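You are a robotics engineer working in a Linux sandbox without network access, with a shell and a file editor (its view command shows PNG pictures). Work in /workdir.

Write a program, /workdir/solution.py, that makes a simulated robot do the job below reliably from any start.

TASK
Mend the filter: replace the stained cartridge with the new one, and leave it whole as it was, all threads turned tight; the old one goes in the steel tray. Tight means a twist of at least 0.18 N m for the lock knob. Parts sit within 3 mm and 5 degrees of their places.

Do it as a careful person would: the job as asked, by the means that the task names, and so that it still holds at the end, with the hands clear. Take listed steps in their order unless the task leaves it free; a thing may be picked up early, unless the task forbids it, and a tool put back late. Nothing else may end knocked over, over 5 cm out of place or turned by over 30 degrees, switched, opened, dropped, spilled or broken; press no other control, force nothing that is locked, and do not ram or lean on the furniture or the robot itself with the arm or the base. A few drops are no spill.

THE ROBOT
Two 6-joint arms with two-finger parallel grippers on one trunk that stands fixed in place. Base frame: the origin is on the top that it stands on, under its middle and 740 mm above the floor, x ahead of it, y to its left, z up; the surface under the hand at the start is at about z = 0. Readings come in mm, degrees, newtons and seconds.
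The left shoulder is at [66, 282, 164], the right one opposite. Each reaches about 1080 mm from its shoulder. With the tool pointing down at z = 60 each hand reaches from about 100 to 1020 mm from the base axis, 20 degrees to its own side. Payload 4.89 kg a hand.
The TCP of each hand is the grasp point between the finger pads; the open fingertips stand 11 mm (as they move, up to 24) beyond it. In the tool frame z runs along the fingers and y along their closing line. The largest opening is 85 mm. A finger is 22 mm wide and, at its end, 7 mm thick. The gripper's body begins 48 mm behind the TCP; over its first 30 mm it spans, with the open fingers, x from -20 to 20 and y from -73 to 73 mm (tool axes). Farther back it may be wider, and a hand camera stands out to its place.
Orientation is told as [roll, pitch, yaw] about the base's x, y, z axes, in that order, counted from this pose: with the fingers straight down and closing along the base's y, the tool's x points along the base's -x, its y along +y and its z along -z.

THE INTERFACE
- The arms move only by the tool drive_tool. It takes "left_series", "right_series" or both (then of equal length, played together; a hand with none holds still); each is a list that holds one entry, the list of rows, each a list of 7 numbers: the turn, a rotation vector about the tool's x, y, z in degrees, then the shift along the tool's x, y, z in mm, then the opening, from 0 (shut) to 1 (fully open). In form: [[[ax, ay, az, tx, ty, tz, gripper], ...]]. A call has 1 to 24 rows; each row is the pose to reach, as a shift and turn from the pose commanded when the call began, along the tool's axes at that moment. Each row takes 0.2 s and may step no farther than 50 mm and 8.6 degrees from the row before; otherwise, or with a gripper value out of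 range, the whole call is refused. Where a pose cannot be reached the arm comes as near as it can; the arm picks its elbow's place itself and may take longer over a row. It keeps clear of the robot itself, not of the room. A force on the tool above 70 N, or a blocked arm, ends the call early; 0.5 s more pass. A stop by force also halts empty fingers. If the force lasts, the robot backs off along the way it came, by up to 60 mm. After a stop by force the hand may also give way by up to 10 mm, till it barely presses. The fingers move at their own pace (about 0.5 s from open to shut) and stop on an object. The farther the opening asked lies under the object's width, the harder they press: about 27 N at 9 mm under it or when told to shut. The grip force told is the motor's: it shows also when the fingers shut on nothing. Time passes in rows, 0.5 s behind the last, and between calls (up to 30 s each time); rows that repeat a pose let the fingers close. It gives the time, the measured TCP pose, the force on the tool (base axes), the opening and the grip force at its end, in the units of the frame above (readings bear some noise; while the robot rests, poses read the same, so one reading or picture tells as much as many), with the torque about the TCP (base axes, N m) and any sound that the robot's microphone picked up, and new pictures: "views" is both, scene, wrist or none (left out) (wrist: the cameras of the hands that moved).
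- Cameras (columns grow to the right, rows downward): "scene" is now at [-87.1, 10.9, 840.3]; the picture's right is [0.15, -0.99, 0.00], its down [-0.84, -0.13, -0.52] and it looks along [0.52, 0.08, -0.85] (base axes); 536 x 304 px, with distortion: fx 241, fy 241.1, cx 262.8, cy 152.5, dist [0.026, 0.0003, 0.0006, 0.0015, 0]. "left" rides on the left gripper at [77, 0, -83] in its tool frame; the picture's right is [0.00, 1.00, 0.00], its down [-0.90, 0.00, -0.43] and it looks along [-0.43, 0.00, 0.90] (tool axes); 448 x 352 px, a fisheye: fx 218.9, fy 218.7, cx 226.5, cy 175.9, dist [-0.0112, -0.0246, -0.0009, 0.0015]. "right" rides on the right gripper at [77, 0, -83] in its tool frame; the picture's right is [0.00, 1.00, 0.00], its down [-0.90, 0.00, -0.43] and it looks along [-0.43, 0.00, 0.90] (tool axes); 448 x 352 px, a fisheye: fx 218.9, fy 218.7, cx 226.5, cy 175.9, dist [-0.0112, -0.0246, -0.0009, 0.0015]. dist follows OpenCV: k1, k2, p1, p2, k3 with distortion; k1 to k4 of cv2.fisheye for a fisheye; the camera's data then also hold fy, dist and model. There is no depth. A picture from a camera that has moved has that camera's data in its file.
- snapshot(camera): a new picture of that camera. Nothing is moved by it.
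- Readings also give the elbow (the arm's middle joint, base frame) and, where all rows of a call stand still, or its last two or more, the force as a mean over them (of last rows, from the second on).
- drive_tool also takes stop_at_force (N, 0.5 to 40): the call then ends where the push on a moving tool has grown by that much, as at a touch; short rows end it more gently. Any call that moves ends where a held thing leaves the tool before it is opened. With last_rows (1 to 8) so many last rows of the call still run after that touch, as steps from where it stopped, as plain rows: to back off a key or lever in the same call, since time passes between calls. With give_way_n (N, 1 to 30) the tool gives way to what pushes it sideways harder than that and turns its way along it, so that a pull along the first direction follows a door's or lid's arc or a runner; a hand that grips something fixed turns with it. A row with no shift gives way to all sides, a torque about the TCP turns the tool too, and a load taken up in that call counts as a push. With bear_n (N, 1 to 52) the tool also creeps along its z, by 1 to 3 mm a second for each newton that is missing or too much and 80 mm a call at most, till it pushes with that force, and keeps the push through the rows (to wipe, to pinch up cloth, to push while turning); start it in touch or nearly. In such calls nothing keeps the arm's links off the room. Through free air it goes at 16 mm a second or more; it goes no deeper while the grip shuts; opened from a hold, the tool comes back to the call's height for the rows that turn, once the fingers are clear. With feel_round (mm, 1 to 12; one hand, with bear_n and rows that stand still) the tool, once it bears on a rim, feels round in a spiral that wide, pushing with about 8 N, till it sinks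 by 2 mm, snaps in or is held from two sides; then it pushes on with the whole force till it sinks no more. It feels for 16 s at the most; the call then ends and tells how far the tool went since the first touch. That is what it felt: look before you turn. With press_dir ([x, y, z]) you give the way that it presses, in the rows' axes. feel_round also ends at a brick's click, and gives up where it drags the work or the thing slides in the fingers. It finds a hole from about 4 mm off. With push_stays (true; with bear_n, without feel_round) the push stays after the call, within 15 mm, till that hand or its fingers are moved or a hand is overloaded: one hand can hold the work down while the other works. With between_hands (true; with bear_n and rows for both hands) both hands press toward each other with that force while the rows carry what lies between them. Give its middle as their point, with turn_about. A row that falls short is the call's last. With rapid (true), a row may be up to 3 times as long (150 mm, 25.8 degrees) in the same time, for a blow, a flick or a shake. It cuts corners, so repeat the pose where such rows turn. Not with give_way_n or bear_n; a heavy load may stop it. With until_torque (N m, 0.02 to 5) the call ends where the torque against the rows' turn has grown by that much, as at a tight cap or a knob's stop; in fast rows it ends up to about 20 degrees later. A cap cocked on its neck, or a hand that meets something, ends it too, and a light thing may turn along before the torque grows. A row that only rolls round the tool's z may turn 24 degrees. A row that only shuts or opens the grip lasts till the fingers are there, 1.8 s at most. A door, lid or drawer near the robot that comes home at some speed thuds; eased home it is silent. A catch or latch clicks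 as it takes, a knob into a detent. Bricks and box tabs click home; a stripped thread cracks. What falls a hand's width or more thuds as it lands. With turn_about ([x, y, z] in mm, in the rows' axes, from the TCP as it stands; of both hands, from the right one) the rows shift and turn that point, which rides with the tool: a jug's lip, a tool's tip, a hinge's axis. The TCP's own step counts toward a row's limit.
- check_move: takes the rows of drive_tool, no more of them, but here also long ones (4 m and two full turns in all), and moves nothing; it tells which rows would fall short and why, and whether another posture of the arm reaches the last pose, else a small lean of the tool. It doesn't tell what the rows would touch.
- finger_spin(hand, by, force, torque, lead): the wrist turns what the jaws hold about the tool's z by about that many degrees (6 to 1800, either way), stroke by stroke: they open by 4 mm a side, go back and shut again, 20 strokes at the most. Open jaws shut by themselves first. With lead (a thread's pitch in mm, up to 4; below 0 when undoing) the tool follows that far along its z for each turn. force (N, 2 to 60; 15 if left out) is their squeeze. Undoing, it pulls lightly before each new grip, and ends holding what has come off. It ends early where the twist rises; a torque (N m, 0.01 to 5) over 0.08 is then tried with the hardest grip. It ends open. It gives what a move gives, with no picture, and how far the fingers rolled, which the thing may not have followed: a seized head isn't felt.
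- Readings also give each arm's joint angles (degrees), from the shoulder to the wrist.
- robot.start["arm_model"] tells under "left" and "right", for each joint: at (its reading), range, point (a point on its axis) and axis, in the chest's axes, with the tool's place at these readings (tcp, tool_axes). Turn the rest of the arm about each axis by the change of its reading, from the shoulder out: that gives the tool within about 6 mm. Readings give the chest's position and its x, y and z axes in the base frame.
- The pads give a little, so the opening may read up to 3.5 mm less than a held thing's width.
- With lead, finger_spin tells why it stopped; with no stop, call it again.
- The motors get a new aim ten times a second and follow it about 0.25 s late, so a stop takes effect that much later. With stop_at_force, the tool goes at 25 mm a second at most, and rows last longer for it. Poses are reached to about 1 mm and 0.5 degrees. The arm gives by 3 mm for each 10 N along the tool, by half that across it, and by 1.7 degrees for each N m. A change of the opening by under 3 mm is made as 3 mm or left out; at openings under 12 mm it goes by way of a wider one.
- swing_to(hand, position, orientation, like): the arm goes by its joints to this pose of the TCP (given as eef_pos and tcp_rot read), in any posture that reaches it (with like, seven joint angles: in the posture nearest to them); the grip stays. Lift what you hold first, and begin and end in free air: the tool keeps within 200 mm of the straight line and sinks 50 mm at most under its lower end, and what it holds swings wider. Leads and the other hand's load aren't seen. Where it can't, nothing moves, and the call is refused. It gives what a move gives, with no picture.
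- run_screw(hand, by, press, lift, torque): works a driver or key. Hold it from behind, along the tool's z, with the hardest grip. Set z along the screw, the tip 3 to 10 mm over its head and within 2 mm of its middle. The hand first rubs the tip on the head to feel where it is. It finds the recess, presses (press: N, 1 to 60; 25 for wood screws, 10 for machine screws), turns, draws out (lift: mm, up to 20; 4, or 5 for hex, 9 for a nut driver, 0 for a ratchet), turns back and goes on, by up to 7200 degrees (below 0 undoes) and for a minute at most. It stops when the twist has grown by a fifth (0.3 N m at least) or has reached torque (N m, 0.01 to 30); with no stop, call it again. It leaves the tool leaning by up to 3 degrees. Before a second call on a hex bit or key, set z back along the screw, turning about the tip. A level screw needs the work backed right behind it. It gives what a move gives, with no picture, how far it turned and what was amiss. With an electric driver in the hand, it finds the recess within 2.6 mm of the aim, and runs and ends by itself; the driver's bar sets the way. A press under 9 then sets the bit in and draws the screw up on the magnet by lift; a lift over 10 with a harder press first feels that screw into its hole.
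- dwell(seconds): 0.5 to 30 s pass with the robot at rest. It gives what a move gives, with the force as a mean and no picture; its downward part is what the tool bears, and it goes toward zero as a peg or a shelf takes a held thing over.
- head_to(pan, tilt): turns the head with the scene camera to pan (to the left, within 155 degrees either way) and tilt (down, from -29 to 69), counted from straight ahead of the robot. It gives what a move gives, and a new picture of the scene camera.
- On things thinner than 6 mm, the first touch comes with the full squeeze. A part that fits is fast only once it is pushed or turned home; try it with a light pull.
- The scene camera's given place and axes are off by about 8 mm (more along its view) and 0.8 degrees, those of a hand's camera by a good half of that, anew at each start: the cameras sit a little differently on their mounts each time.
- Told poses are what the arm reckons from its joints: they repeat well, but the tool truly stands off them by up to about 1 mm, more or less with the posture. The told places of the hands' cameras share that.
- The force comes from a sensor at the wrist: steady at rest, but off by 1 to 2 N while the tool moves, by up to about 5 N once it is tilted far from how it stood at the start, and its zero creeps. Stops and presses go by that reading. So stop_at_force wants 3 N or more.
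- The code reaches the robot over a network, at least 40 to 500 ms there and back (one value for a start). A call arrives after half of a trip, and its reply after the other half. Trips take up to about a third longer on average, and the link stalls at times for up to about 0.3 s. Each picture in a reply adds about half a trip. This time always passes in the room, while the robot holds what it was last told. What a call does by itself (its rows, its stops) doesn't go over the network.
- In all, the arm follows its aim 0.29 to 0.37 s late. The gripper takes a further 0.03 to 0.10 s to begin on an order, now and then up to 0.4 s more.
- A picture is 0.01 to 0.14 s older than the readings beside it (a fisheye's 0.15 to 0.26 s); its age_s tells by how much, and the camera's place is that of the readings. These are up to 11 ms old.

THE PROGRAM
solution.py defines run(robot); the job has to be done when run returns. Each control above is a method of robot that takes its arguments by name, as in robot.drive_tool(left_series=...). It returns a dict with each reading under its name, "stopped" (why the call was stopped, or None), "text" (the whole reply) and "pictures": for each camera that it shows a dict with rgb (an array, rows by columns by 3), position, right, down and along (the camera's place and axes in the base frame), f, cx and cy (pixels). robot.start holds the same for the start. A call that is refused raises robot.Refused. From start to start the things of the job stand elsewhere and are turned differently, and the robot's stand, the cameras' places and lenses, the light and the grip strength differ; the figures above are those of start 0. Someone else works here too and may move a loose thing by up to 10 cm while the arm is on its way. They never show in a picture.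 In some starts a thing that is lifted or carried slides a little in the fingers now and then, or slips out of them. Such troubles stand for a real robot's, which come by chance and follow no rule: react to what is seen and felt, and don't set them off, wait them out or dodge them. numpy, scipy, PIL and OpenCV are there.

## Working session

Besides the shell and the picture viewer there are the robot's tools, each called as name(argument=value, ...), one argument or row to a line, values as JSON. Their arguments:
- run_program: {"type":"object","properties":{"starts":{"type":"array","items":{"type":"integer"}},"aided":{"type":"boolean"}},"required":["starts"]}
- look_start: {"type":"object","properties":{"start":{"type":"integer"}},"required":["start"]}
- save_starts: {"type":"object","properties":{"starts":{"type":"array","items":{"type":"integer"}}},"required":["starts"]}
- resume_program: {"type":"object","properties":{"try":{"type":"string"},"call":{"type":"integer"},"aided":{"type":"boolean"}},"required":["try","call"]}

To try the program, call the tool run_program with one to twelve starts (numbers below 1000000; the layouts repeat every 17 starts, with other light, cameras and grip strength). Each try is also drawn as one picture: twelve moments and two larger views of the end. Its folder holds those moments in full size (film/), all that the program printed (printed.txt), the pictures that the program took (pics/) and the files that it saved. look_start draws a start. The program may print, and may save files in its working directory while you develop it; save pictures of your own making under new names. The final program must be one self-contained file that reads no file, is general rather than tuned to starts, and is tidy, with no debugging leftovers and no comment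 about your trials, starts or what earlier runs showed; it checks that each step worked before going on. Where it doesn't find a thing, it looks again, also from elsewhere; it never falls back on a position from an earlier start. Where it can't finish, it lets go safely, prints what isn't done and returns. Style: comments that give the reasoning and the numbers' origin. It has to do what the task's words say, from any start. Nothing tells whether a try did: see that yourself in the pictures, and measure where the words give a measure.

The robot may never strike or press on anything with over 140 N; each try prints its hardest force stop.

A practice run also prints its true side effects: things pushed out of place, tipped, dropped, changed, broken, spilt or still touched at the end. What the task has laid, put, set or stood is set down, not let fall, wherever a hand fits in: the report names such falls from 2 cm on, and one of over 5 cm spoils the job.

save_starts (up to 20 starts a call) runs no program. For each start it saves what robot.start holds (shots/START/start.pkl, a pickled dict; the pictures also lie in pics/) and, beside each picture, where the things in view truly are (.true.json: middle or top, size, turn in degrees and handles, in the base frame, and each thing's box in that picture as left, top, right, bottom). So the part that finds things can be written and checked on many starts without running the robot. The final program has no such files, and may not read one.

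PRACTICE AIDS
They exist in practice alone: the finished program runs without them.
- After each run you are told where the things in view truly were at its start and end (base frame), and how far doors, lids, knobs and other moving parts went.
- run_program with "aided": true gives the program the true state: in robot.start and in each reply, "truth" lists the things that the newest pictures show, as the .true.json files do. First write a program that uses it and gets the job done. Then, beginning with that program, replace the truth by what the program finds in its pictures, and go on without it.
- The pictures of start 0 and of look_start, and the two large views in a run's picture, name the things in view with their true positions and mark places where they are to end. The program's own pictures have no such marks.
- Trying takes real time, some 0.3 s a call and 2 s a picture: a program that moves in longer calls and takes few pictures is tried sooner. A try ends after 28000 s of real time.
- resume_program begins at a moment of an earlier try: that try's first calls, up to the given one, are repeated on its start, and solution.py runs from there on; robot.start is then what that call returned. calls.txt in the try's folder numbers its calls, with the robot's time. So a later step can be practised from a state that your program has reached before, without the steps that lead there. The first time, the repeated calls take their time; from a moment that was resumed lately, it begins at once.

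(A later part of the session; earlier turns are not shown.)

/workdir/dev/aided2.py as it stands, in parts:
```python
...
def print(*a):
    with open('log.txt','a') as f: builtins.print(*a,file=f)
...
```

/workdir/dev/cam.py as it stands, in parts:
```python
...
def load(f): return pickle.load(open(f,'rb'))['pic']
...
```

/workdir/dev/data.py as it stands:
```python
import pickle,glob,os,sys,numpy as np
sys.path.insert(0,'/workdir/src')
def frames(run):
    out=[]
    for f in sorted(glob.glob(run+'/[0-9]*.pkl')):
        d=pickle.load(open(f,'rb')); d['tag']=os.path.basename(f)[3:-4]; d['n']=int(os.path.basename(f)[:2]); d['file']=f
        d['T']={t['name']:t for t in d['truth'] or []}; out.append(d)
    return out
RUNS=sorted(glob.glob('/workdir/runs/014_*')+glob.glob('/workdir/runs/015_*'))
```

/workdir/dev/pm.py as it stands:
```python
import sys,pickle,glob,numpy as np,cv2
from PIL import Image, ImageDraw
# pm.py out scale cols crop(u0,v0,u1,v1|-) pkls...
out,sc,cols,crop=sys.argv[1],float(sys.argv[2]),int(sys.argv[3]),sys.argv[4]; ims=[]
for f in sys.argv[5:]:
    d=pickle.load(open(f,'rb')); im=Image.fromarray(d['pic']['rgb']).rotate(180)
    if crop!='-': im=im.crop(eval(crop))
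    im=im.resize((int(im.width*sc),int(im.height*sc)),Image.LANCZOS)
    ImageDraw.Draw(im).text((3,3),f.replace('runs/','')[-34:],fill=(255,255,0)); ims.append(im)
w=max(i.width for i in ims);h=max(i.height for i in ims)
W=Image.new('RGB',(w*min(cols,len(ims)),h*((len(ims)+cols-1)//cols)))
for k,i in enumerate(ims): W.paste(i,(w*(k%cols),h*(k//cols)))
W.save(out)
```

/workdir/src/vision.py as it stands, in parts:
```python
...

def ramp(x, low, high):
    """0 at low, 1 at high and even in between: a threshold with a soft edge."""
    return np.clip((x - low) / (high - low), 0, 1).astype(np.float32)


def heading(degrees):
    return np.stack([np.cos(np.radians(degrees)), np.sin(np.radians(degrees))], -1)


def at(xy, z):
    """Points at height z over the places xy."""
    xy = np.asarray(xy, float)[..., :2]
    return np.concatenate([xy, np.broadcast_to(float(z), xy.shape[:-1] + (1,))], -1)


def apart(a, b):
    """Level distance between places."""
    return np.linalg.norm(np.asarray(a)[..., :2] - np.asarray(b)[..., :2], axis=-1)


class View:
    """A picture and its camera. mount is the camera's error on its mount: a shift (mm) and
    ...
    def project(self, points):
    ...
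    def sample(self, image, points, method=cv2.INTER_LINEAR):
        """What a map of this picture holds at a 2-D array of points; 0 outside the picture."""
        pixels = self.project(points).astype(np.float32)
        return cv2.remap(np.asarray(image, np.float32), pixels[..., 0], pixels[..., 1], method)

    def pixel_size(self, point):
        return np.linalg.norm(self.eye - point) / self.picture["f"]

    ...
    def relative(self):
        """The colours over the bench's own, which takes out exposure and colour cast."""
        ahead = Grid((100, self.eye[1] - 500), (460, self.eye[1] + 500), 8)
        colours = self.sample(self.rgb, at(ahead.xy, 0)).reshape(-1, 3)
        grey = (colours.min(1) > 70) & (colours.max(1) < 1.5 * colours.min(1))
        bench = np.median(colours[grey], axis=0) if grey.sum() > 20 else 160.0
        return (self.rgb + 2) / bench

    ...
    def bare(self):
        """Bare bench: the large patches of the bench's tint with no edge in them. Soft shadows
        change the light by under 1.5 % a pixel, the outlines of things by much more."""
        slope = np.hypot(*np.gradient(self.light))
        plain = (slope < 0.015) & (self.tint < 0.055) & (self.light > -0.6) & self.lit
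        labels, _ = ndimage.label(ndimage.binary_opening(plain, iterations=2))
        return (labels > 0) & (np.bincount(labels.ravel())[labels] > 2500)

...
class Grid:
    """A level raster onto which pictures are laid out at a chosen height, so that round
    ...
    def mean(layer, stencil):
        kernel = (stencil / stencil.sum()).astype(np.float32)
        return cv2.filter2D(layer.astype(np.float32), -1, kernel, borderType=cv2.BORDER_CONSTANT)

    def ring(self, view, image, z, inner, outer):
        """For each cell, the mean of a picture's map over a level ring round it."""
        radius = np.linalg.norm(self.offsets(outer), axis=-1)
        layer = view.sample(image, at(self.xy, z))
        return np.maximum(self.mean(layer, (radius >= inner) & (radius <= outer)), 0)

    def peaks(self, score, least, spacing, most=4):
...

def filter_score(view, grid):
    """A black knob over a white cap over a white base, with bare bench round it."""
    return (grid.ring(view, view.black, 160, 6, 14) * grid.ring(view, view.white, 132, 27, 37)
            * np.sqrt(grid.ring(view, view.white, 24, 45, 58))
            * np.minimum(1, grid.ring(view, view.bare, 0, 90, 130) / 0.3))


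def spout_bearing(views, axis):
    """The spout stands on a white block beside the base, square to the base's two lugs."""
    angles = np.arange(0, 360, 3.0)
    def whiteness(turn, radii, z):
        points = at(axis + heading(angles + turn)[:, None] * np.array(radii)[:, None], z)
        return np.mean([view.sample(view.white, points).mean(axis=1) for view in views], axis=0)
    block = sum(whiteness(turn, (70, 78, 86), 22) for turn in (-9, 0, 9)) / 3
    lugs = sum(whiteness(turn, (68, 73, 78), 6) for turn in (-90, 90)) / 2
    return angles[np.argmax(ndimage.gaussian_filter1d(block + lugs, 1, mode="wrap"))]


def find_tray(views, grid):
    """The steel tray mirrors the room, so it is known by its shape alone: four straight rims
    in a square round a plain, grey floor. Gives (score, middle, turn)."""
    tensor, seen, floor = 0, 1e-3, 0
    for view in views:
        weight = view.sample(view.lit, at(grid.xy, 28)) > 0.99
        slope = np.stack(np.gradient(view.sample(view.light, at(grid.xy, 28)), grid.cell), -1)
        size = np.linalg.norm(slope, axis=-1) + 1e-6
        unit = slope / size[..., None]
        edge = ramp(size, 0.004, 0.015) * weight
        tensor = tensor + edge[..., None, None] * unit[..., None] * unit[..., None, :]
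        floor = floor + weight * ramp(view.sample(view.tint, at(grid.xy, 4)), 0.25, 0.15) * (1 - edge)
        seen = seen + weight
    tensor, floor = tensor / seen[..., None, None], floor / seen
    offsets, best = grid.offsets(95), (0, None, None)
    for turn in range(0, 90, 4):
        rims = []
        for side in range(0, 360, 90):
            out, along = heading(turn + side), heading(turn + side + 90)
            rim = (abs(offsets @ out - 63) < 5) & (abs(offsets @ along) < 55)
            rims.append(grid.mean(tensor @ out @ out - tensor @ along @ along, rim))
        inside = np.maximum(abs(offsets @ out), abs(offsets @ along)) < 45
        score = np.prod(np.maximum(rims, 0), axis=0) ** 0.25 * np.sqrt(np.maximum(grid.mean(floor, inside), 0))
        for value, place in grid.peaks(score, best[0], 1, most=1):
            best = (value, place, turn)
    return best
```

```bash
cd /workdir; python3 - <<'E'
s=open('src/vision.py').read()
s=s.replace("(self.light > -0.6) & self.lit","(self.light > -0.6) & (self.light < 0.22) & self.lit")
a=s.index('def filter_score'); b=s.index('def spout_bearing')
s=s[:a]+'''def filter_score(view, grid):
    """A lone black knob over a white cap over a white base, with bare bench round it."""
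    knob = grid.ring(view, view.black, 160, 6, 14) * ramp(grid.ring(view, view.black, 160, 32, 44), 0.3, 0.1)
    return (knob * grid.ring(view, view.white, 132, 27, 37) * np.sqrt(grid.ring(view, view.white, 24, 45, 58))
            * ramp(grid.ring(view, view.bare, 0, 90, 130), 0.0, 0.3))


'''+s[b:]
a=s.index('def find_tray')
s=s[:a]+'''def find_tray(views, grid):
    """The steel tray mirrors the room, so it is known by its shape: four straight walls in a
    square, with bare bench round them. Gives (score, middle, turn)."""
    plane = at(grid.xy, 16)  # half way up the walls, whose upper and lower edges both show
    edges, bare, seen = 0, 0, 1e-3
    for view in views:
        shown = view.sample(view.lit, plane) > 0.99
        slope = np.stack(np.gradient(view.sample(view.light, plane), grid.cell), -1)
        size = np.linalg.norm(slope, axis=-1, keepdims=True) + 1e-6
        across = slope / size * np.sqrt(ramp(size, 0.004, 0.015)) * shown[..., None]
        edges = edges + across[..., :, None] * across[..., None, :]
        bare, seen = bare + view.sample(view.bare, plane), seen + shown
    edges = edges / seen[..., None, None]
    radius = np.linalg.norm(grid.offsets(125), axis=-1)
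    alone = ramp(grid.mean(bare / seen, (radius > 100) & (radius < 125)), 0.05, 0.25)
    offsets, best = grid.offsets(90), (0.0, None, None)
    for turn in range(0, 90, 5):
        score = alone
        for side in range(0, 360, 90):
            out, along = heading(turn + side), heading(turn + side + 90)
            wall = (abs(offsets @ out - 63) < 7) & (abs(offsets @ along) < 55)
            score = score * np.maximum(grid.mean(edges @ out @ out - edges @ along @ along, wall), 0) ** 0.25
        for value, place in grid.peaks(score, best[0], 1, most=1):
            best = (value, place, turn)
    return best
'''
open('src/vision.py','w').write(s)
E
python3 /tmp/t5.py | cut -c1-150
```

```text
 0 | scene 0.40 false 0.37 | left 0.72 false 0.15 | right 0.69 false 0.24
 1 | scene 0.38 false 0.22 | left 0.75 false 0.41 | right 0.81 false 0.21
 2 | scene 0.15 false 0.24 | left 0.00 false 0.17 | right 0.63 false 0.21
 3 | scene 0.00 false 0.05 | left 0.76 false 0.16 | right 0.00 false 0.16
 4 | scene 0.24 false 0.17 | left 0.51 false 0.21 | right 0.72 false 0.11
 5 | scene 0.00 false 0.01 | left 0.94 false 0.22 | right 0.00 false 0.05
 6 | scene 0.45 false 0.27 | left 0.65 false 0.36 | right 0.79 false 0.22
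 7 | scene 0.01 false 0.12 | left 0.00 false 0.34 | right 0.00 false 0.53
 8 | scene 0.38 false 0.22 | left 0.66 false 0.20 | right 0.31 false 0.19
 9 | scene 0.54 false 0.24 | left 0.72 false 0.25 | right 0.69 false 0.34
10 | scene 0.41 false 0.26 | left 0.74 false 0.19 | right 0.68 false 0.12
11 | scene 0.50 false 0.21 | left 0.64 false 0.34 | right 0.72 false 0.17
12 | scene 0.45 false 0.22 | left 0.69 false 0.24 | right 0.81 false 0.19
13 | scene 0.00 false 0.00 | left 0.00 false 0.00 | right 0.00 false 0.08
14 | scene 0.40 false 0.15 | left 0.00 false 0.20 | right 0.75 false 0.18
15 | scene 0.28 false 0.20 | left 0.00 false 0.11 | right 0.21 false 0.13
16 | scene 0.21 false 0.18 | left 0.69 false 0.31 | right 0.74 false 0.19
_start1 spout 357.0 tray 0.73 [-5. -2.] 3 false 0.55 t2.2 | 0.80 [2. 2.] | 0.52 [-28.  -7.] | 0.55 [-7. -1.] | 0.62 [-25.  -4.] | 0.61 [5. 5.]
start10 spout 357.0 tray 0.73 [ 0. -4.] -2 false 0.53 t2.3 | 0.75 [-1. -7.] | 0.37 [-31.  -7.] | 0.58 [5. 2.] | 0.56 [ 2. -4.] | 0.53 [ 5. -1.]
start11 spout 0.0 tray 0.72 [-8.  5.] 1 false 0.51 t1.5 | 0.80 [-7.  2.] | 0.43 [-1. -1.] | 0.64 [-10.  -1.] | 0.37 [-4.  5.] | 0.47 [-7.  5.]
start12 spout 357.0 tray 0.75 [-4. -6.] 0 false 0.53 t1.5 | 0.79 [-4. -4.] | 0.41 [-16.  -4.] | 0.62 [-4.  2.] | 0.62 [-1. -7.] | 0.59 [  2. -28.]
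start14 spout 0.0 tray 0.74 [ 9. -1.] -1 false 0.46 t1.5 | 0.74 [ -1. -16.] | 0.45 [-25.  -1.] | 0.68 [ 8. -4.] | 0.32 [ 143. -112.] | 0.46 [  2. -28.
start15 spout 357.0 tray 0.63 [-5. -6.] 0 false 0.55 t1.7 | 0.77 [-1. -1.] | 0.43 [-31. -10.] | 0.57 [-13.  -4.] | 0.56 [ -7. -19.] | 0.57 [-1.  5.]
start16 spout 357.0 tray 0.69 [-6.  4.] 2 false 0.52 t1.5 | 0.70 [-7.  2.] | 0.48 [-34.  -1.] | 0.65 [ 2. -1.] | 0.39 [ -7. -28.] | 0.38 [ -4. -13.]
_start2 spout 0.0 tray 0.67 [-6. -1.] -1 false 0.53 t1.7 | 0.85 [-1. -4.] | 0.44 [-37.  -4.] | 0.61 [-1. -4.] | 0.50 [-10. -16.] | 0.51 [ -4. -22.]
_start3 spout 0.0 tray 0.67 [-10.  -6.] -1 false 0.51 t1.5 | 0.73 [-13. -10.] | 0.38 [ 5. -7.] | 0.67 [-4. -7.] | 0.58 [-13. -28.] | 0.53 [-16. -31.]
_start4 spout 357.0 tray 0.70 [-6.  1.] -1 false 0.52 t1.8 | 0.77 [-13. -13.] | 0.40 [-37.   2.] | 0.66 [ 2. -1.] | 0.50 [ -4. -16.] | 0.59 [ -7. -19.
_start7 spout 357.0 tray 0.75 [-5.  0.] -3 false 0.47 t2.3 | 0.80 [-4.  5.] | 0.43 [-34.  -1.] | 0.63 [ 2. -1.] | 0.52 [-1. -1.] | 0.55 [-4. -7.]
_start8 spout 0.0 tray 0.76 [3. 4.] 0 false 0.51 t1.8 | 0.77 [5. 5.] | 0.55 [-10.   8.] | 0.67 [ 5. -4.] | 0.34 [ -55. -151.] | 0.32 [ -55. -154.]
start17 spout 357.0 tray 0.72 [ 0. -4.] -4 false 0.52 t1.4 | 0.78 [-13. -13.] | 0.36 [-31.  -7.] | 0.65 [ 5. -4.] | 0.55 [ -1. -28.] | 0.13 [ -61. -18
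start18 spout 0.0 tray 0.74 [-8.  4.] 3 false 0.49 t1.7 | 0.79 [-4.  5.] | 0.42 [-40.  -4.] | 0.53 [-13.  -1.] | 0.63 [-25.  -1.] | 0.61 [-10.   5.]
start19 spout 3.0 tray 0.71 [-9.  2.] -1 false 0.53 t1.8 | 0.79 [-16.   2.] | 0.28 [-34.  -1.] | 0.64 [-4.  2.] | 0.56 [-10. -25.] | 0.55 [-10. -25.]
start20 spout 0.0 tray 0.70 [-7.  8.] -1 false 0.52 t1.8 | 0.70 [-7. -4.] | 0.56 [-28.   5.] | 0.59 [8. 2.] | 0.58 [-1. -4.] | 0.54 [ -7. -13.]
start21 spout 6.0 tray 0.67 [-6.  7.] -1 false 0.54 t1.7 | 0.76 [-4.  8.] | 0.38 [-37.   5.] | 0.68 [2. 5.] | 0.44 [-4. -7.] | 0.51 [ -4. -13.]
start25 spout 0.0 tray 0.71 [-3.  4.] 0 false 0.49 t1.8 | 0.72 [-1.  5.] | 0.57 [-4. -1.] | 0.65 [-4. -7.] | 0.36 [ -64. -148.] | 0.32 [ -64. -148.]
start27 spout 0.0 tray 0.73 [-9.  2.] -2 false 0.52 t1.8 | 0.77 [-4.  2.] | 0.40 [-13.  -1.] | 0.59 [-1.  2.] | 0.57 [-1.  2.] | 0.59 [-4.  2.]
start28 spout 3.0 tray 0.75 [-5.  7.] 1 false 0.54 t1.7 | 0.83 [-1.  5.] | 0.61 [-25.   5.] | 0.58 [ 2. -7.] | 0.35 [ -91. -148.] | 0.44 [2. 8.]
start29 spout 0.0 tray 0.74 [-13.   6.] 0 false 0.49 t2.1 | 0.78 [-7.  5.] | 0.39 [-1.  5.] | 0.63 [-4.  2.] | 0.57 [-7.  2.] | 0.58 [-7. -4.]
start31 spout 0.0 tray 0.69 [-12.   5.] -1 false 0.45 t1.9 | 0.67 [-10.   5.] | 0.52 [-34.   5.] | 0.64 [2. 2.] | 0.32 [134. -97.] | 0.32 [134. -97.]
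start32 spout 357.0 tray 0.61 [-5.  0.] 0 false 0.54 t1.5 | 0.78 [-10.   2.] | 0.37 [-37.  -4.] | 0.55 [-13.  -1.] | 0.57 [-10. -10.] | 0.54 [-7. -4.]
start33 spout 357.0 tray 0.65 [-6.  7.] -3 false 0.50 t1.9 | 0.67 [-7. -7.] | 0.38 [-40.   2.] | 0.67 [2. 2.] | 0.38 [ -4. -19.] | 0.39 [ -7. -22.]
[0.65 0.77 0.63 0.45 0.58] [0.71 0.91 0.69 0.59 0.69] [0.3  0.25 0.41 0.34 0.38]
```

```bash
cd /workdir; python3 - <<'E'
s=open('src/vision.py').read()
s=s.replace('''def find_tray(views, grid):
    """The steel tray mirrors the room, so it is known by its shape: four straight walls in a
    square, with bare bench round them. Gives (score, middle, turn)."""''','''def find_tray(views, grid, empty=True):
    """The steel tray mirrors the room, so it is known by its shape: four straight walls in a
    square, bare bench round them and, while it is empty, a plain floor. Gives (score, middle, turn)."""''')
s=s.replace('''    alone = ramp(grid.mean(bare / seen, (radius > 100) & (radius < 125)), 0.05, 0.25)
''','''    likely = ramp(grid.mean(bare / seen, (radius > 100) & (radius < 125)), 0.05, 0.25)
    if empty:
        likely *= ramp(grid.mean(edges[..., 0, 0] + edges[..., 1, 1], radius < 48), 0.75, 0.35)
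''').replace("score = alone","score = likely")
s+='''

def radial_edges(view, centre, z, radii, inside):
    """Going outward from a dark middle in 48 directions, where the picture gets half as
    bright as it will be. inside tells how many of the radii lie safely in the dark."""
    points = at(centre + heading(np.arange(48) * 7.5)[:, None] * radii[:, None], z)
    values = view.sample(view.rgb.max(axis=2), points, cv2.INTER_CUBIC)
    dark, bright = np.median(values[:, :inside]), np.percentile(values, 92, axis=1)
    half, ray = (dark + bright) / 2, np.arange(48)
    k = np.maximum(np.argmax(values > half[:, None], axis=1), 1)
    share = np.clip((half - values[ray, k - 1]) / (values[ray, k] - values[ray, k - 1] + 1e-6), 0, 1)
    edges = points[ray, k - 1] + share[:, None] * (points[ray, k] - points[ray, k - 1])
    return edges[:, :2], dark / (np.median(bright) + 1)


def fit_hole(view, part, guess, z):
    """The middle of the black bore in a part's top at height z, or None if none shows there."""
    centre = np.array(guess[:2], float)
    pixel = view.pixel_size(at(centre, z))
    for _ in range(4):
        edges, darkness = radial_edges(view, centre, z, np.linspace(0, part.bore + 1 + 3 * pixel, 40), 6)
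        fit = least_squares(lambda c: apart(edges, c) - c[2], [*centre, part.bore],
                            loss="cauchy", f_scale=0.3 * pixel)
        centre = fit.x[:2]
    round_enough = np.percentile(abs(fit.fun), 75) < 0.25 + 0.5 * pixel
    right_size = abs(fit.x[2] - part.bore) < 0.6 + 0.5 * pixel
    if round_enough and right_size and darkness < 0.62 and apart(centre, guess) < part.bore:
        return centre
    return None


def fit_knob(view, guess, z):
    """The knob's middle from its outline, for when the rod's bright tip fills its bore. The
    outline is the top disc swept toward the camera down to the foot."""
    centre = np.array(guess[:2], float)
    shrink = KNOB.height / (view.eye[2] - z + KNOB.height) * np.linspace(0, 1, 9)[:, None]
    for _ in range(5):
        sweep = (view.eye[:2] - centre) * shrink
        reach = KNOB.radius + np.linalg.norm(sweep[-1]) + 4 + 3 * view.pixel_size(at(centre, z))
        edges, darkness = radial_edges(view, centre, z, np.linspace(9, reach, 80), 8)
        fit = least_squares(lambda c: (apart(edges, (c[:2] + sweep)[:, None]) - c[2] * (1 - shrink)).min(axis=0),
                            [*centre, KNOB.radius], loss="cauchy", f_scale=0.5)
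        centre = fit.x[:2]
    good = np.percentile(abs(fit.fun), 70) < 1.5 and abs(fit.x[2] - KNOB.radius) < 2.5 and darkness < 0.7
    return centre if good else None


def part_score(view, part, grid, z):
    """A disc of the part's colour and size at height z, with a dark bore in it."""
    colour, value = getattr(view, part.colour), view.rgb.max(axis=2)
    top = grid.ring(view, colour, z, part.bore + 2, part.radius - 2)
    beyond = grid.ring(view, colour, z, part.widest + 6, part.widest + 12)
    bore = grid.ring(view, value, z, 0, 2.5) / (grid.ring(view, value, z, part.bore + 2, part.bore + 5) + 1)
    return top * ramp(beyond, 0.9, 0.4) * (1 - np.minimum(bore, 1))


def find_upright(view, part, near, reach, floor=0.0):
    """The places within reach of near where the part may stand upright, the likeliest first."""
    grid = Grid(near - reach - 60, near + reach + 60, 1.5)
    z = floor + part.height
    score = part_score(view, part, grid, z) * (apart(grid.xy, near) < reach)
    places = [fit_hole(view, part, place, z) for _, place in grid.peaks(score, 0.15, 20)]
    return [place for place in places if place is not None]
'''
s=s.replace('''def ramp(''','''@dataclass(frozen=True)
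class Part:
    name: str
    colour: str
    radius: float
    widest: float
    height: float
    bore: float


KNOB = Part("lock knob", "black", 16.5, 17, 18, 3.9)
HOUSING = Part("filter housing", "white", 21, 39, 126, 5.25)
COLLAR = Part("sealing collar", "blue", 15, 19, 18, 5.0)
OLD = Part("stained cartridge", "brown", 27, 27, 75, 5.3)
NEW = Part("new cartridge", "blue", 27, 27, 75, 5.3)


def ramp(''',1)
open('src/vision.py','w').write(s)
E
cat > /tmp/t6.py <<'E'
import sys,time; sys.path.insert(0,'/workdir/dev')
from data import *; from vision import *
np.set_printoptions(precision=2,suppress=True,linewidth=200)
from collections import defaultdict
S=defaultdict(list); t0=time.time(); miss=[]; false=[]
for run in RUNS[int(sys.argv[1])::2]:
    fr=frames(run); F=np.array(fr[3]['T']['lock knob']['centre'][:2])
    for d in fr:
        if d['tag'] not in('survey','near','parked','around','after'): continue
        v=View(d['pic'])
        for P in (KNOB,HOUSING,COLLAR,OLD,NEW):
            t=d['T'].get(P.name)
            if not t or t['foot_top_z'][0]>5: continue
            c=np.array(t['centre'][:2]); fl=t['foot_top_z'][0]; z=fl+P.height
            off=apart(c,d['p']); 
            if d['tag']!='survey' and off>70: continue
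            kind=(P.name,'far' if d['p'][2]-z>130 else 'mid' if d['p'][2]-z>60 else 'near' if d['p'][2]-z>25 else 'around')
            g=Grid(c-60,c+60,1.5); sc=(part_score(v,P,g,z)*(apart(g.xy,c)<25)).max()
            r=find_upright(v,P,c,300 if d['tag']=='survey' else 130,fl)
            ok=len(r)>0 and apart(r[0],c)<20
            S[kind].append([ok,sc,sum(apart(x,c)>20 for x in r)])
            if not ok: miss.append((d['file'][14:-4],P.name[:6],round(float(sc),2)))
            false+=[(d['file'][14:-4],P.name[:6],np.round(x-F).tolist()) for x in r if apart(x,c)>20]
for k in sorted(S):
    a=np.array(S[k],float); print(k,len(a),'found',a[:,0].mean().round(2),'score min/mean',a[:,1].min().round(2),a[:,1].mean().round(2),'false',a[:,2].sum())
print(miss[:30]); print(false[:20]); print(time.time()-t0)
E
python3 /tmp/t6.py 0 > /tmp/a.txt & python3 /tmp/t6.py 1 > /tmp/b.txt; wait; cat /tmp/a.txt /tmp/b.txt
```

```text
('filter housing', 'around') 6 found 1.0 score min/mean 0.71 0.74 false 0.0
('filter housing', 'mid') 12 found 0.92 score min/mean 0.38 0.62 false 0.0
('filter housing', 'near') 18 found 0.89 score min/mean 0.09 0.62 false 0.0
('lock knob', 'around') 6 found 1.0 score min/mean 0.52 0.57 false 0.0
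('lock knob', 'far') 6 found 1.0 score min/mean 0.64 0.72 false 1.0
('lock knob', 'mid') 6 found 1.0 score min/mean 0.69 0.77 false 0.0
('lock knob', 'near') 18 found 1.0 score min/mean 0.51 0.72 false 2.0
('new cartridge', 'around') 12 found 1.0 score min/mean 0.21 0.29 false 0.0
('new cartridge', 'far') 48 found 1.0 score min/mean 0.34 0.67 false 3.0
('new cartridge', 'mid') 12 found 1.0 score min/mean 0.52 0.7 false 0.0
('new cartridge', 'near') 12 found 1.0 score min/mean 0.28 0.47 false 0.0
('sealing collar', 'around') 12 found 1.0 score min/mean 0.46 0.56 false 0.0
('sealing collar', 'far') 12 found 1.0 score min/mean 0.66 0.78 false 0.0
('sealing collar', 'mid') 24 found 1.0 score min/mean 0.49 0.68 false 0.0
('sealing collar', 'near') 12 found 1.0 score min/mean 0.5 0.66 false 0.0
('stained cartridge', 'mid') 12 found 1.0 score min/mean 0.29 0.56 false 0.0
[('014_start1/20_parked', 'filter', 0.28), ('014_start7/20_parked', 'filter', 0.09), ('015_start29/54_near', 'filter', 0.47)]
[('014_start14/02_survey', 'new ca', [-252.0, -382.0]), ('014_start14/02_survey', 'new ca', [-233.0, -414.0]), ('014_start16/13_parked', 'lock k', [-39.0, -14.0]), ('014_start3/13_parked', 'lock k', [93.0, 197.0]), ('015_start17/01_survey', 'new ca', [325.0, -165.0]), ('015_start17/63_near', 'lock k', [-11.0, -15.0])]
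85.23205161094666
('filter housing', 'around') 6 found 1.0 score min/mean 0.57 0.68 false 0.0
('filter housing', 'mid') 12 found 1.0 score min/mean 0.3 0.54 false 2.0
('filter housing', 'near') 18 found 1.0 score min/mean 0.3 0.62 false 0.0
('lock knob', 'around') 6 found 0.83 score min/mean 0.44 0.62 false 0.0
('lock knob', 'far') 6 found 1.0 score min/mean 0.68 0.77 false 0.0
('lock knob', 'mid') 6 found 1.0 score min/mean 0.66 0.77 false 0.0
('lock knob', 'near') 18 found 1.0 score min/mean 0.53 0.74 false 3.0
('new cartridge', 'around') 12 found 1.0 score min/mean 0.16 0.29 false 0.0
('new cartridge', 'far') 48 found 0.98 score min/mean 0.25 0.67 false 0.0
('new cartridge', 'mid') 12 found 1.0 score min/mean 0.42 0.71 false 0.0
('new cartridge', 'near') 10 found 1.0 score min/mean 0.26 0.43 false 0.0
('sealing collar', 'around') 12 found 1.0 score min/mean 0.45 0.57 false 0.0
('sealing collar', 'far') 12 found 1.0 score min/mean 0.72 0.78 false 0.0
('sealing collar', 'mid') 24 found 1.0 score min/mean 0.56 0.69 false 0.0
('sealing collar', 'near') 12 found 0.92 score min/mean 0.31 0.6 false 0.0
('stained cartridge', 'mid') 12 found 1.0 score min/mean 0.27 0.53 false 0.0
[('014_start8/47_near', 'sealin', 0.31), ('015_start31/01_survey', 'new ca', 0.25), ('015_start31/66_around', 'lock k', 0.44)]
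[('014_start4/13_parked', 'lock k', [-40.0, -147.0]), ('015_start20/65_near', 'lock k', [120.0, 216.0]), ('015_start28/54_near', 'filter', [-45.0, 136.0]), ('015_start28/55_near', 'filter', [-50.0, 134.0]), ('015_start31/13_parked', 'lock k', [-30.0, -146.0])]
85.74169945716858
```

```bash
cd /workdir; R=runs; python3 dev/pm.py /tmp/m.png 1.0 4 - $R/014_start1/20_* $R/014_start7/20_* $R/015_start29/54_* $R/015_start28/54_* $R/014_start8/47_* $R/015_start31/66_* $R/015_start31/01_* $R/014_start4/13_*; cat > /tmp/t7.py <<'E'
import sys,time; sys.path.insert(0,'/workdir/dev')
from data import *; from vision import *
np.set_printoptions(precision=0,suppress=True,linewidth=200)
for run in (RUNS[0],RUNS[10]):
    print([int(((d['pic']['rgb'][100,200].astype(float)+2)/View(d['pic']).relative[100,200])[1]) for d in frames(run)])
E
python3 /tmp/t7.py
```

```text
[125, 140, 135, 166, 163, 175, 172, 154, 176, 183, 174, 183, 175, 200, 174, 178, 166, 161, 168, 170, 174, 173, 164, 157, 163, 178, 168, 158, 178, 169, 140, 159, 180, 170, 167, 161, 170, 167, 170, 177, 176, 164, 178, 172, 171, 188, 173, 140, 149, 158, 158, 164]
[159, 149, 133, 173, 168, 182, 177, 182, 166, 181, 167, 158, 161, 186, 182, 159, 164, 152, 190, 190, 173, 151, 159, 184, 179, 173, 180, 173, 161, 166, 182, 159, 172, 179, 164, 163, 168, 169, 163, 154, 155, 177, 180, 178, 190, 173, 187, 185, 177, 179, 157, 172]
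```

View /tmp/m.png

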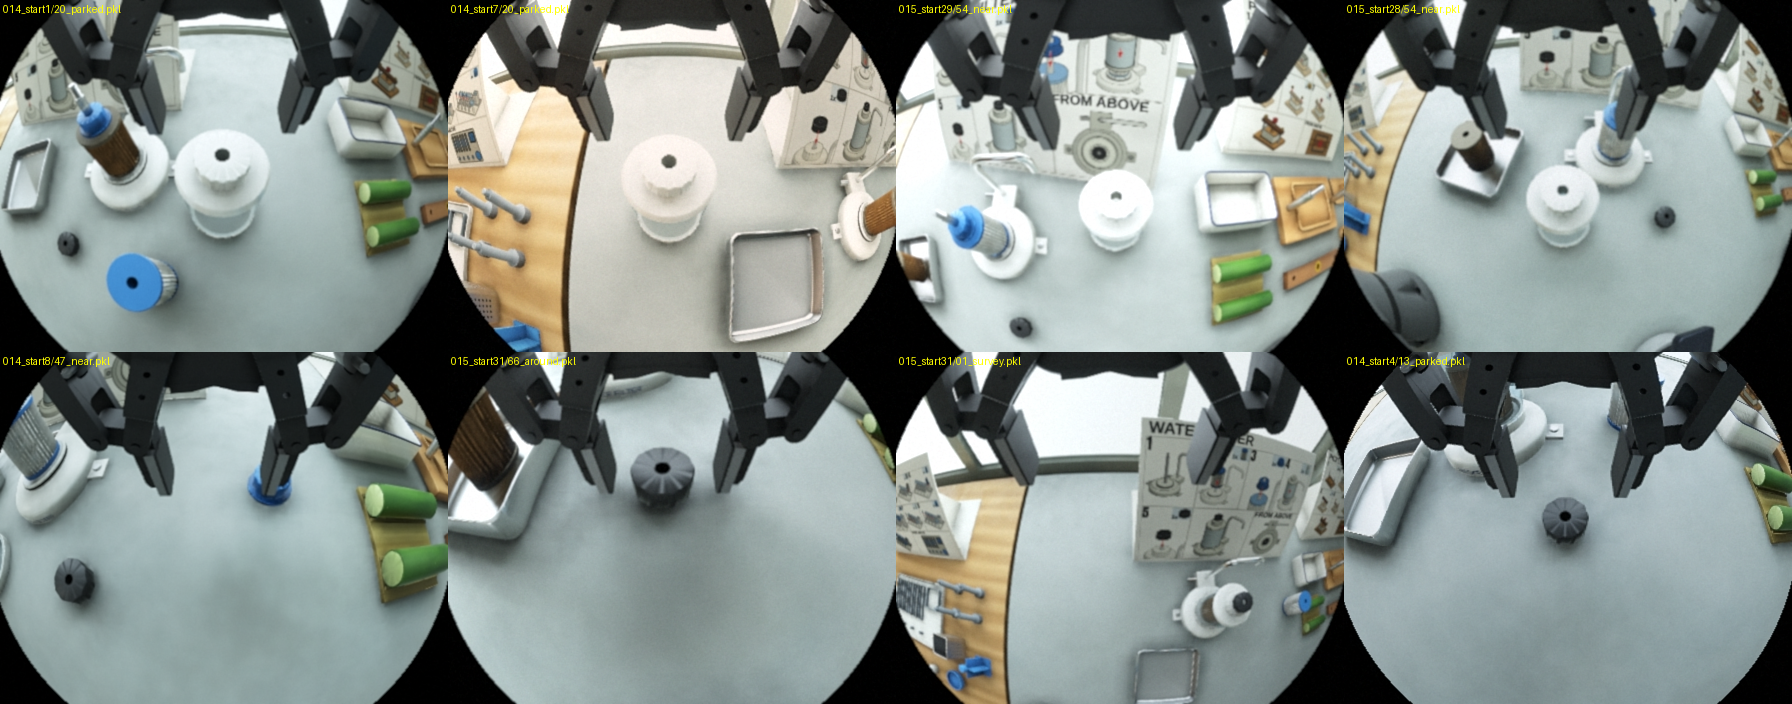

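```bash
cd /workdir; cat > /tmp/t8.py <<'E'
import sys,time; sys.path.insert(0,'/workdir/dev')
from data import *; from vision import *
from collections import defaultdict
np.set_printoptions(precision=2,suppress=True,linewidth=200)
def raw(view, part, guess, z):
    centre = np.array(guess[:2], float); pixel = view.pixel_size(at(centre, z))
    for _ in range(4):
        edges, darkness = radial_edges(view, centre, z, np.linspace(0, part.bore + 1 + 3 * pixel, 40), 6)
        fit = least_squares(lambda c: apart(edges, c) - c[2], [*centre, part.bore], loss="cauchy", f_scale=0.3 * pixel); centre = fit.x[:2]
    return centre,fit.x[2],np.percentile(abs(fit.fun), 75),darkness
def seed(v,c,z):
    g=Grid(c-10,c+10,0.5); val=v.rgb.max(2); s=g.ring(v,255-val,z,0,3); return g.peaks(s,0,1,1)[0][1]
S=defaultdict(list)
for run in RUNS:
    fr=frames(run); ref={}
    for d in fr:
        if d['tag'] not in('gripped','lifted','carried','over','half','around'): continue
        v=View(d['pic'])
        for P in (KNOB,HOUSING,COLLAR,OLD,NEW):
            t=d['T'].get(P.name)
            if not t: continue
            c=np.array(t['centre'][:2]); z=t['foot_top_z'][1]
            if apart(c,d['p'])>3 or not 0<d['p'][2]-z<20: continue
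            if z<172 and apart(c,fr[3]['T']['lock knob']['centre'])<5: continue
            if d['tag']=='gripped' or P not in ref: ref[P]=[d['p'][2]-z,None]
            z=d['p'][2]-ref[P][0]
            h,r,res,dk=raw(v,P,seed(v,c,z),z); o=(at(h,z)-d['p'])@d['R']
            if ref[P][1] is None: ref[P][1]=o
            S[P.name].append([r,res,dk,*(o-ref[P][1])[:2]])
            if np.abs(o-ref[P][1]).max()>0.6 or res>0.3: print(d['file'][14:],P.name,np.array([r,res,dk]),o-ref[P][1])
for k in S:
    a=np.array(S[k]); print(k,len(a),'mean',a.mean(0),'sd',a.std(0),'min',a.min(0),'max',a.max(0))
E
python3 /tmp/t8.py
```

```text
014_start1/11_carried.pkl lock knob [3.91 0.05 0.04] [ 4.86 -0.02 -0.01]
014_start1/48_around.pkl sealing collar [5.33 0.09 0.11] [-0.27 -1.55 -0.  ]
014_start11/24_carried.pkl sealing collar [5.36 0.86 0.6 ] [-18.49   3.7    0.03]
014_start12/11_carried.pkl lock knob [3.67 0.07 0.05] [-0.69 -0.18 -0.01]
014_start14/48_around.pkl sealing collar [4.8  0.08 0.11] [ 0.87 -0.02  0.  ]
014_start15/18_carried.pkl filter housing [5.1  0.06 0.23] [ 0.78 -0.19  0.  ]
014_start15/40_half.pkl new cartridge [5.26 0.06 0.12] [ 0.78  0.58 -0.  ]
014_start15/42_over.pkl new cartridge [5.23 0.06 0.11] [ 0.9   0.41 -0.  ]
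014_start16/11_carried.pkl lock knob [4.04 0.08 0.04] [1.02 0.52 0.  ]
014_start16/48_around.pkl sealing collar [5.06 0.09 0.13] [-0.87 -0.89 -0.01]
014_start2/11_carried.pkl lock knob [4.2  0.07 0.04] [0.28 0.61 0.  ]
014_start2/18_carried.pkl filter housing [5.69 0.09 0.22] [-0.08 -1.15  0.  ]
014_start2/40_half.pkl new cartridge [5.61 0.06 0.14] [ 0.82 -0.43 -0.01]
014_start2/48_around.pkl sealing collar [5.33 0.07 0.12] [ 0.68 -0.64  0.01]
014_start3/11_carried.pkl lock knob [3.89 0.07 0.05] [-0.81 -0.82  0.03]
014_start3/48_around.pkl sealing collar [4.91 0.07 0.15] [-0.7   0.6   0.02]
014_start4/17_lifted.pkl filter housing [5.49 0.1  0.18] [-0.66  0.02  0.  ]
014_start4/18_carried.pkl filter housing [5.48 0.1  0.19] [-0.98  0.04 -0.  ]
014_start4/48_around.pkl sealing collar [5.22 0.07 0.13] [-0.18  0.69 -0.  ]
014_start4/50_lifted.pkl sealing collar [5.23 0.07 0.18] [ 0.64 -0.1   0.  ]
014_start7/11_carried.pkl lock knob [4.11 0.08 0.03] [-0.5  -0.91 -0.  ]
014_start7/48_around.pkl sealing collar [5.21 0.08 0.1 ] [-0.33  0.69 -0.  ]
014_start8/11_carried.pkl lock knob [3.79 0.06 0.02] [-0.67  0.54 -0.  ]
014_start8/18_carried.pkl filter housing [5.16 0.1  0.2 ] [-0.63 -0.01  0.  ]
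015_start17/11_carried.pkl lock knob [3.94 0.07 0.04] [0.15 0.97 0.01]
015_start17/48_around.pkl sealing collar [4.98 0.11 0.14] [-0.63  0.25  0.  ]
015_start17/66_around.pkl lock knob [3.88 0.06 0.03] [0.95 0.63 0.  ]
015_start18/48_around.pkl sealing collar [5.45 0.07 0.11] [-0.87 -0.69  0.01]
015_start18/57_around.pkl filter housing [5.76 0.12 0.26] [ 1.52 -0.23  0.01]
015_start19/48_around.pkl sealing collar [4.79 0.07 0.13] [ 0.34 -0.78 -0.  ]
015_start19/57_around.pkl filter housing [4.79 0.07 0.24] [0.89 0.82 0.01]
015_start19/66_around.pkl lock knob [3.71 0.06 0.02] [-1.22 -0.61  0.01]
015_start20/40_half.pkl new cartridge [5.92 0.11 0.11] [-0.65  0.12 -0.01]
015_start20/42_over.pkl new cartridge [5.94 0.1  0.1 ] [-0.73  0.01  0.  ]
015_start20/48_around.pkl sealing collar [5.59 0.07 0.11] [-0.75 -0.39  0.02]
015_start20/57_around.pkl filter housing [5.8  0.14 0.26] [ 0.08 -0.74  0.01]
015_start20/66_around.pkl lock knob [4.55 0.07 0.02] [-0.62 -0.95  0.04]
015_start20/69_over.pkl lock knob [4.49 0.16 0.48] [ 0.82  0.36 -0.01]
015_start21/11_carried.pkl lock knob [3.78 0.07 0.04] [-0.85  1.08  0.02]
015_start21/50_lifted.pkl sealing collar [4.83 0.09 0.15] [ 0.68 -0.19 -0.  ]
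015_start21/51_over.pkl sealing collar [4.83 0.08 0.13] [0.81 0.08 0.01]
015_start21/66_around.pkl lock knob [3.77 0.07 0.01] [-0.36  0.96  0.01]
015_start21/69_over.pkl lock knob [4.07 0.12 0.54] [ 0.63 -0.62 -0.02]
015_start25/11_carried.pkl lock knob [4.02 0.04 0.05] [-1.48  0.16 -0.  ]
015_start25/41_lifted.pkl new cartridge [5.39 0.09 0.16] [-0.91 -0.12  0.  ]
015_start25/48_around.pkl sealing collar [5.12 0.09 0.12] [-0.86 -0.08  0.  ]
015_start25/66_around.pkl lock knob [4.05 0.06 0.02] [-0.57  0.63 -0.01]
015_start25/69_over.pkl lock knob [4.09 0.12 0.45] [1.17 0.05 0.  ]
015_start27/11_carried.pkl lock knob [3.98 0.07 0.04] [-0.71  0.57 -0.01]
015_start27/48_around.pkl sealing collar [4.99 0.05 0.11] [ 0.36 -1.01  0.  ]
015_start27/66_around.pkl lock knob [3.99 0.06 0.03] [-1.24  0.7  -0.02]
015_start27/69_over.pkl lock knob [4.17 0.15 0.49] [ 0.09 -0.97  0.01]
015_start28/11_carried.pkl lock knob [3.87 0.11 0.04] [-0.99 -0.39 -0.  ]
015_start28/30_lifted.pkl stained cartridge [5.24 0.1  0.05] [-0.65 -0.1   0.01]
015_start28/48_around.pkl sealing collar [4.94 0.07 0.12] [-0.23  0.77 -0.  ]
015_start28/66_around.pkl lock knob [3.89 0.09 0.02] [-1.16 -0.27  0.  ]
015_start29/11_carried.pkl lock knob [3.99 0.07 0.05] [-0.97  0.14 -0.01]
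015_start29/48_around.pkl sealing collar [5.07 0.07 0.14] [ 1.33 -0.52 -0.01]
015_start29/57_around.pkl filter housing [5.23 0.08 0.3 ] [1.28 0.28 0.  ]
015_start29/66_around.pkl lock knob [3.98 0.09 0.02] [-0.82 -0.26  0.  ]
015_start29/69_over.pkl lock knob [4.07 0.23 0.43] [ 0.86 -0.3  -0.01]
015_start31/48_around.pkl sealing collar [5.17 0.05 0.11] [ 1.36 -0.01 -0.01]
015_start31/66_around.pkl lock knob [4.03 0.08 0.  ] [ 0.81  0.3  -0.01]
015_start31/69_over.pkl lock knob [4.27 0.13 0.38] [-0.89  0.8   0.01]
015_start32/11_carried.pkl lock knob [4.21 0.09 0.04] [-1.2   0.47 -0.  ]
015_start32/18_carried.pkl filter housing [5.59 0.09 0.22] [ 0.97 -0.18  0.  ]
015_start32/24_carried.pkl sealing collar [5.22 0.08 0.14] [ 0.62 -0.04  0.  ]
015_start32/40_half.pkl new cartridge [5.65 0.06 0.13] [-0.75 -0.33  0.  ]
015_start32/48_around.pkl sealing collar [5.34 0.07 0.12] [ 0.21 -0.76  0.  ]
015_start32/66_around.pkl lock knob [4.22 0.07 0.03] [-0.83  0.28  0.  ]
015_start32/68_lifted.pkl lock knob [4.21 0.05 0.05] [-0.64  0.36  0.  ]
015_start33/48_around.pkl sealing collar [5.3  0.08 0.13] [-0.75  0.54  0.01]
015_start33/66_around.pkl lock knob [4.2  0.08 0.02] [-1.33 -0.22 -0.  ]
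015_start33/69_over.pkl lock knob [4.27 0.12 0.34] [ 0.62 -0.43  0.  ]
lock knob 96 mean [ 4.07  0.1   0.17 -0.08  0.  ] sd [0.22 0.04 0.18 0.72 0.38] min [ 3.67  0.04  0.   -1.48 -0.97] max [4.55 0.26 0.54 4.86 1.08]
filter housing 120 mean [ 5.37  0.09  0.21 -0.01 -0.04] sd [0.27 0.02 0.03 0.34 0.23] min [ 4.79  0.05  0.15 -0.98 -1.15] max [5.93 0.16 0.3  1.52 0.82]
sealing collar 144 mean [ 5.09  0.08  0.14 -0.12 -0.  ] sd [0.23 0.07 0.04 1.57 0.43] min [  4.68   0.04   0.1  -18.49  -1.55] max [5.62 0.86 0.6  1.36 3.7 ]
stained cartridge 72 mean [ 5.38  0.07  0.05  0.06 -0.  ] sd [0.24 0.01 0.01 0.25 0.17] min [ 4.95  0.04  0.02 -0.65 -0.41] max [5.94 0.1  0.08 0.59 0.46]
new cartridge 120 mean [ 5.36  0.08  0.12 -0.01  0.02] sd [0.25 0.01 0.02 0.28 0.18] min [ 4.89  0.05  0.09 -0.91 -0.48] max [5.94 0.11 0.17 0.9  0.59]
```

```bash
cd /workdir; cat > /tmp/t9.py <<'E'
import sys; sys.path.insert(0,'/workdir/dev')
from data import *; from vision import *
from PIL import Image
s=pickle.load(open('/workdir/shots/0/start.pkl','rb')); am=s['arm_model']; print(str(am['left'])[:420]); print([k for k in s if not k.startswith(('left','right'))])
fr=frames(RUNS[12]); F=np.array([355.,70.]); ims=[]
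sp=np.array([[76,0,24],[76,0,120],[76,-6,133],[76,-18,138],[76,-77,138],[76,-90,133],[76,-95,120],[76,-95,105]],float)+[*F,0]
for i in (0,2,30,34,35,44):
    d=fr[i]; v=View(d['pic']); im=cv2.resize(d['pic']['rgb'],None,fx=3,fy=3,interpolation=cv2.INTER_CUBIC)
    uv=(v.project(sp)+.5)*3; cv2.polylines(im,[uv.astype(np.int32)],False,(255,0,0),1)
    u,w=(v.project([F[0]+76,F[1]-30,80])*3).astype(int); im=cv2.copyMakeBorder(im,250,250,250,250,0)[max(0,w):max(0,w)+500,max(0,u):max(0,u)+500]
    ims.append(cv2.resize(im,(500,500))[::-1,::-1])
Image.fromarray(np.vstack([np.hstack(ims[:3]),np.hstack(ims[3:])])).save('/tmp/m.png')
E
python3 /tmp/t9.py
```

```text
{'at': [-2.29, -10.15, 0.0, 87.39, 77.27, 89.99, -2.29], 'range': [[-170.0, 170.0], [-95.0, 112.0], [0.0, 0.0], [2.0, 164.0], [-66.0, 273.0], [-170.0, 170.0], [-175.0, 175.0]], 'point': [[60.0, 420.0, 0.0], [65.5, 282.1, 0.0], [65.5, 282.1, 0.0], [-14.5, 410.0, 418.4], [367.5, 425.3, 504.9], [372.6, 298.4, 504.9], [472.5, 302.4, 405.0]], 'axis': [[0.0, 0.0, -1.0], [-0.04, 0.9992, 0.0], [0.0, 0.0, 0.0], [-0.04, 0.9992
['stopped', 'text', 't', 'chest position', 'chest axes', 'head pan, tilt', 'pictures', 'arm_model']
```

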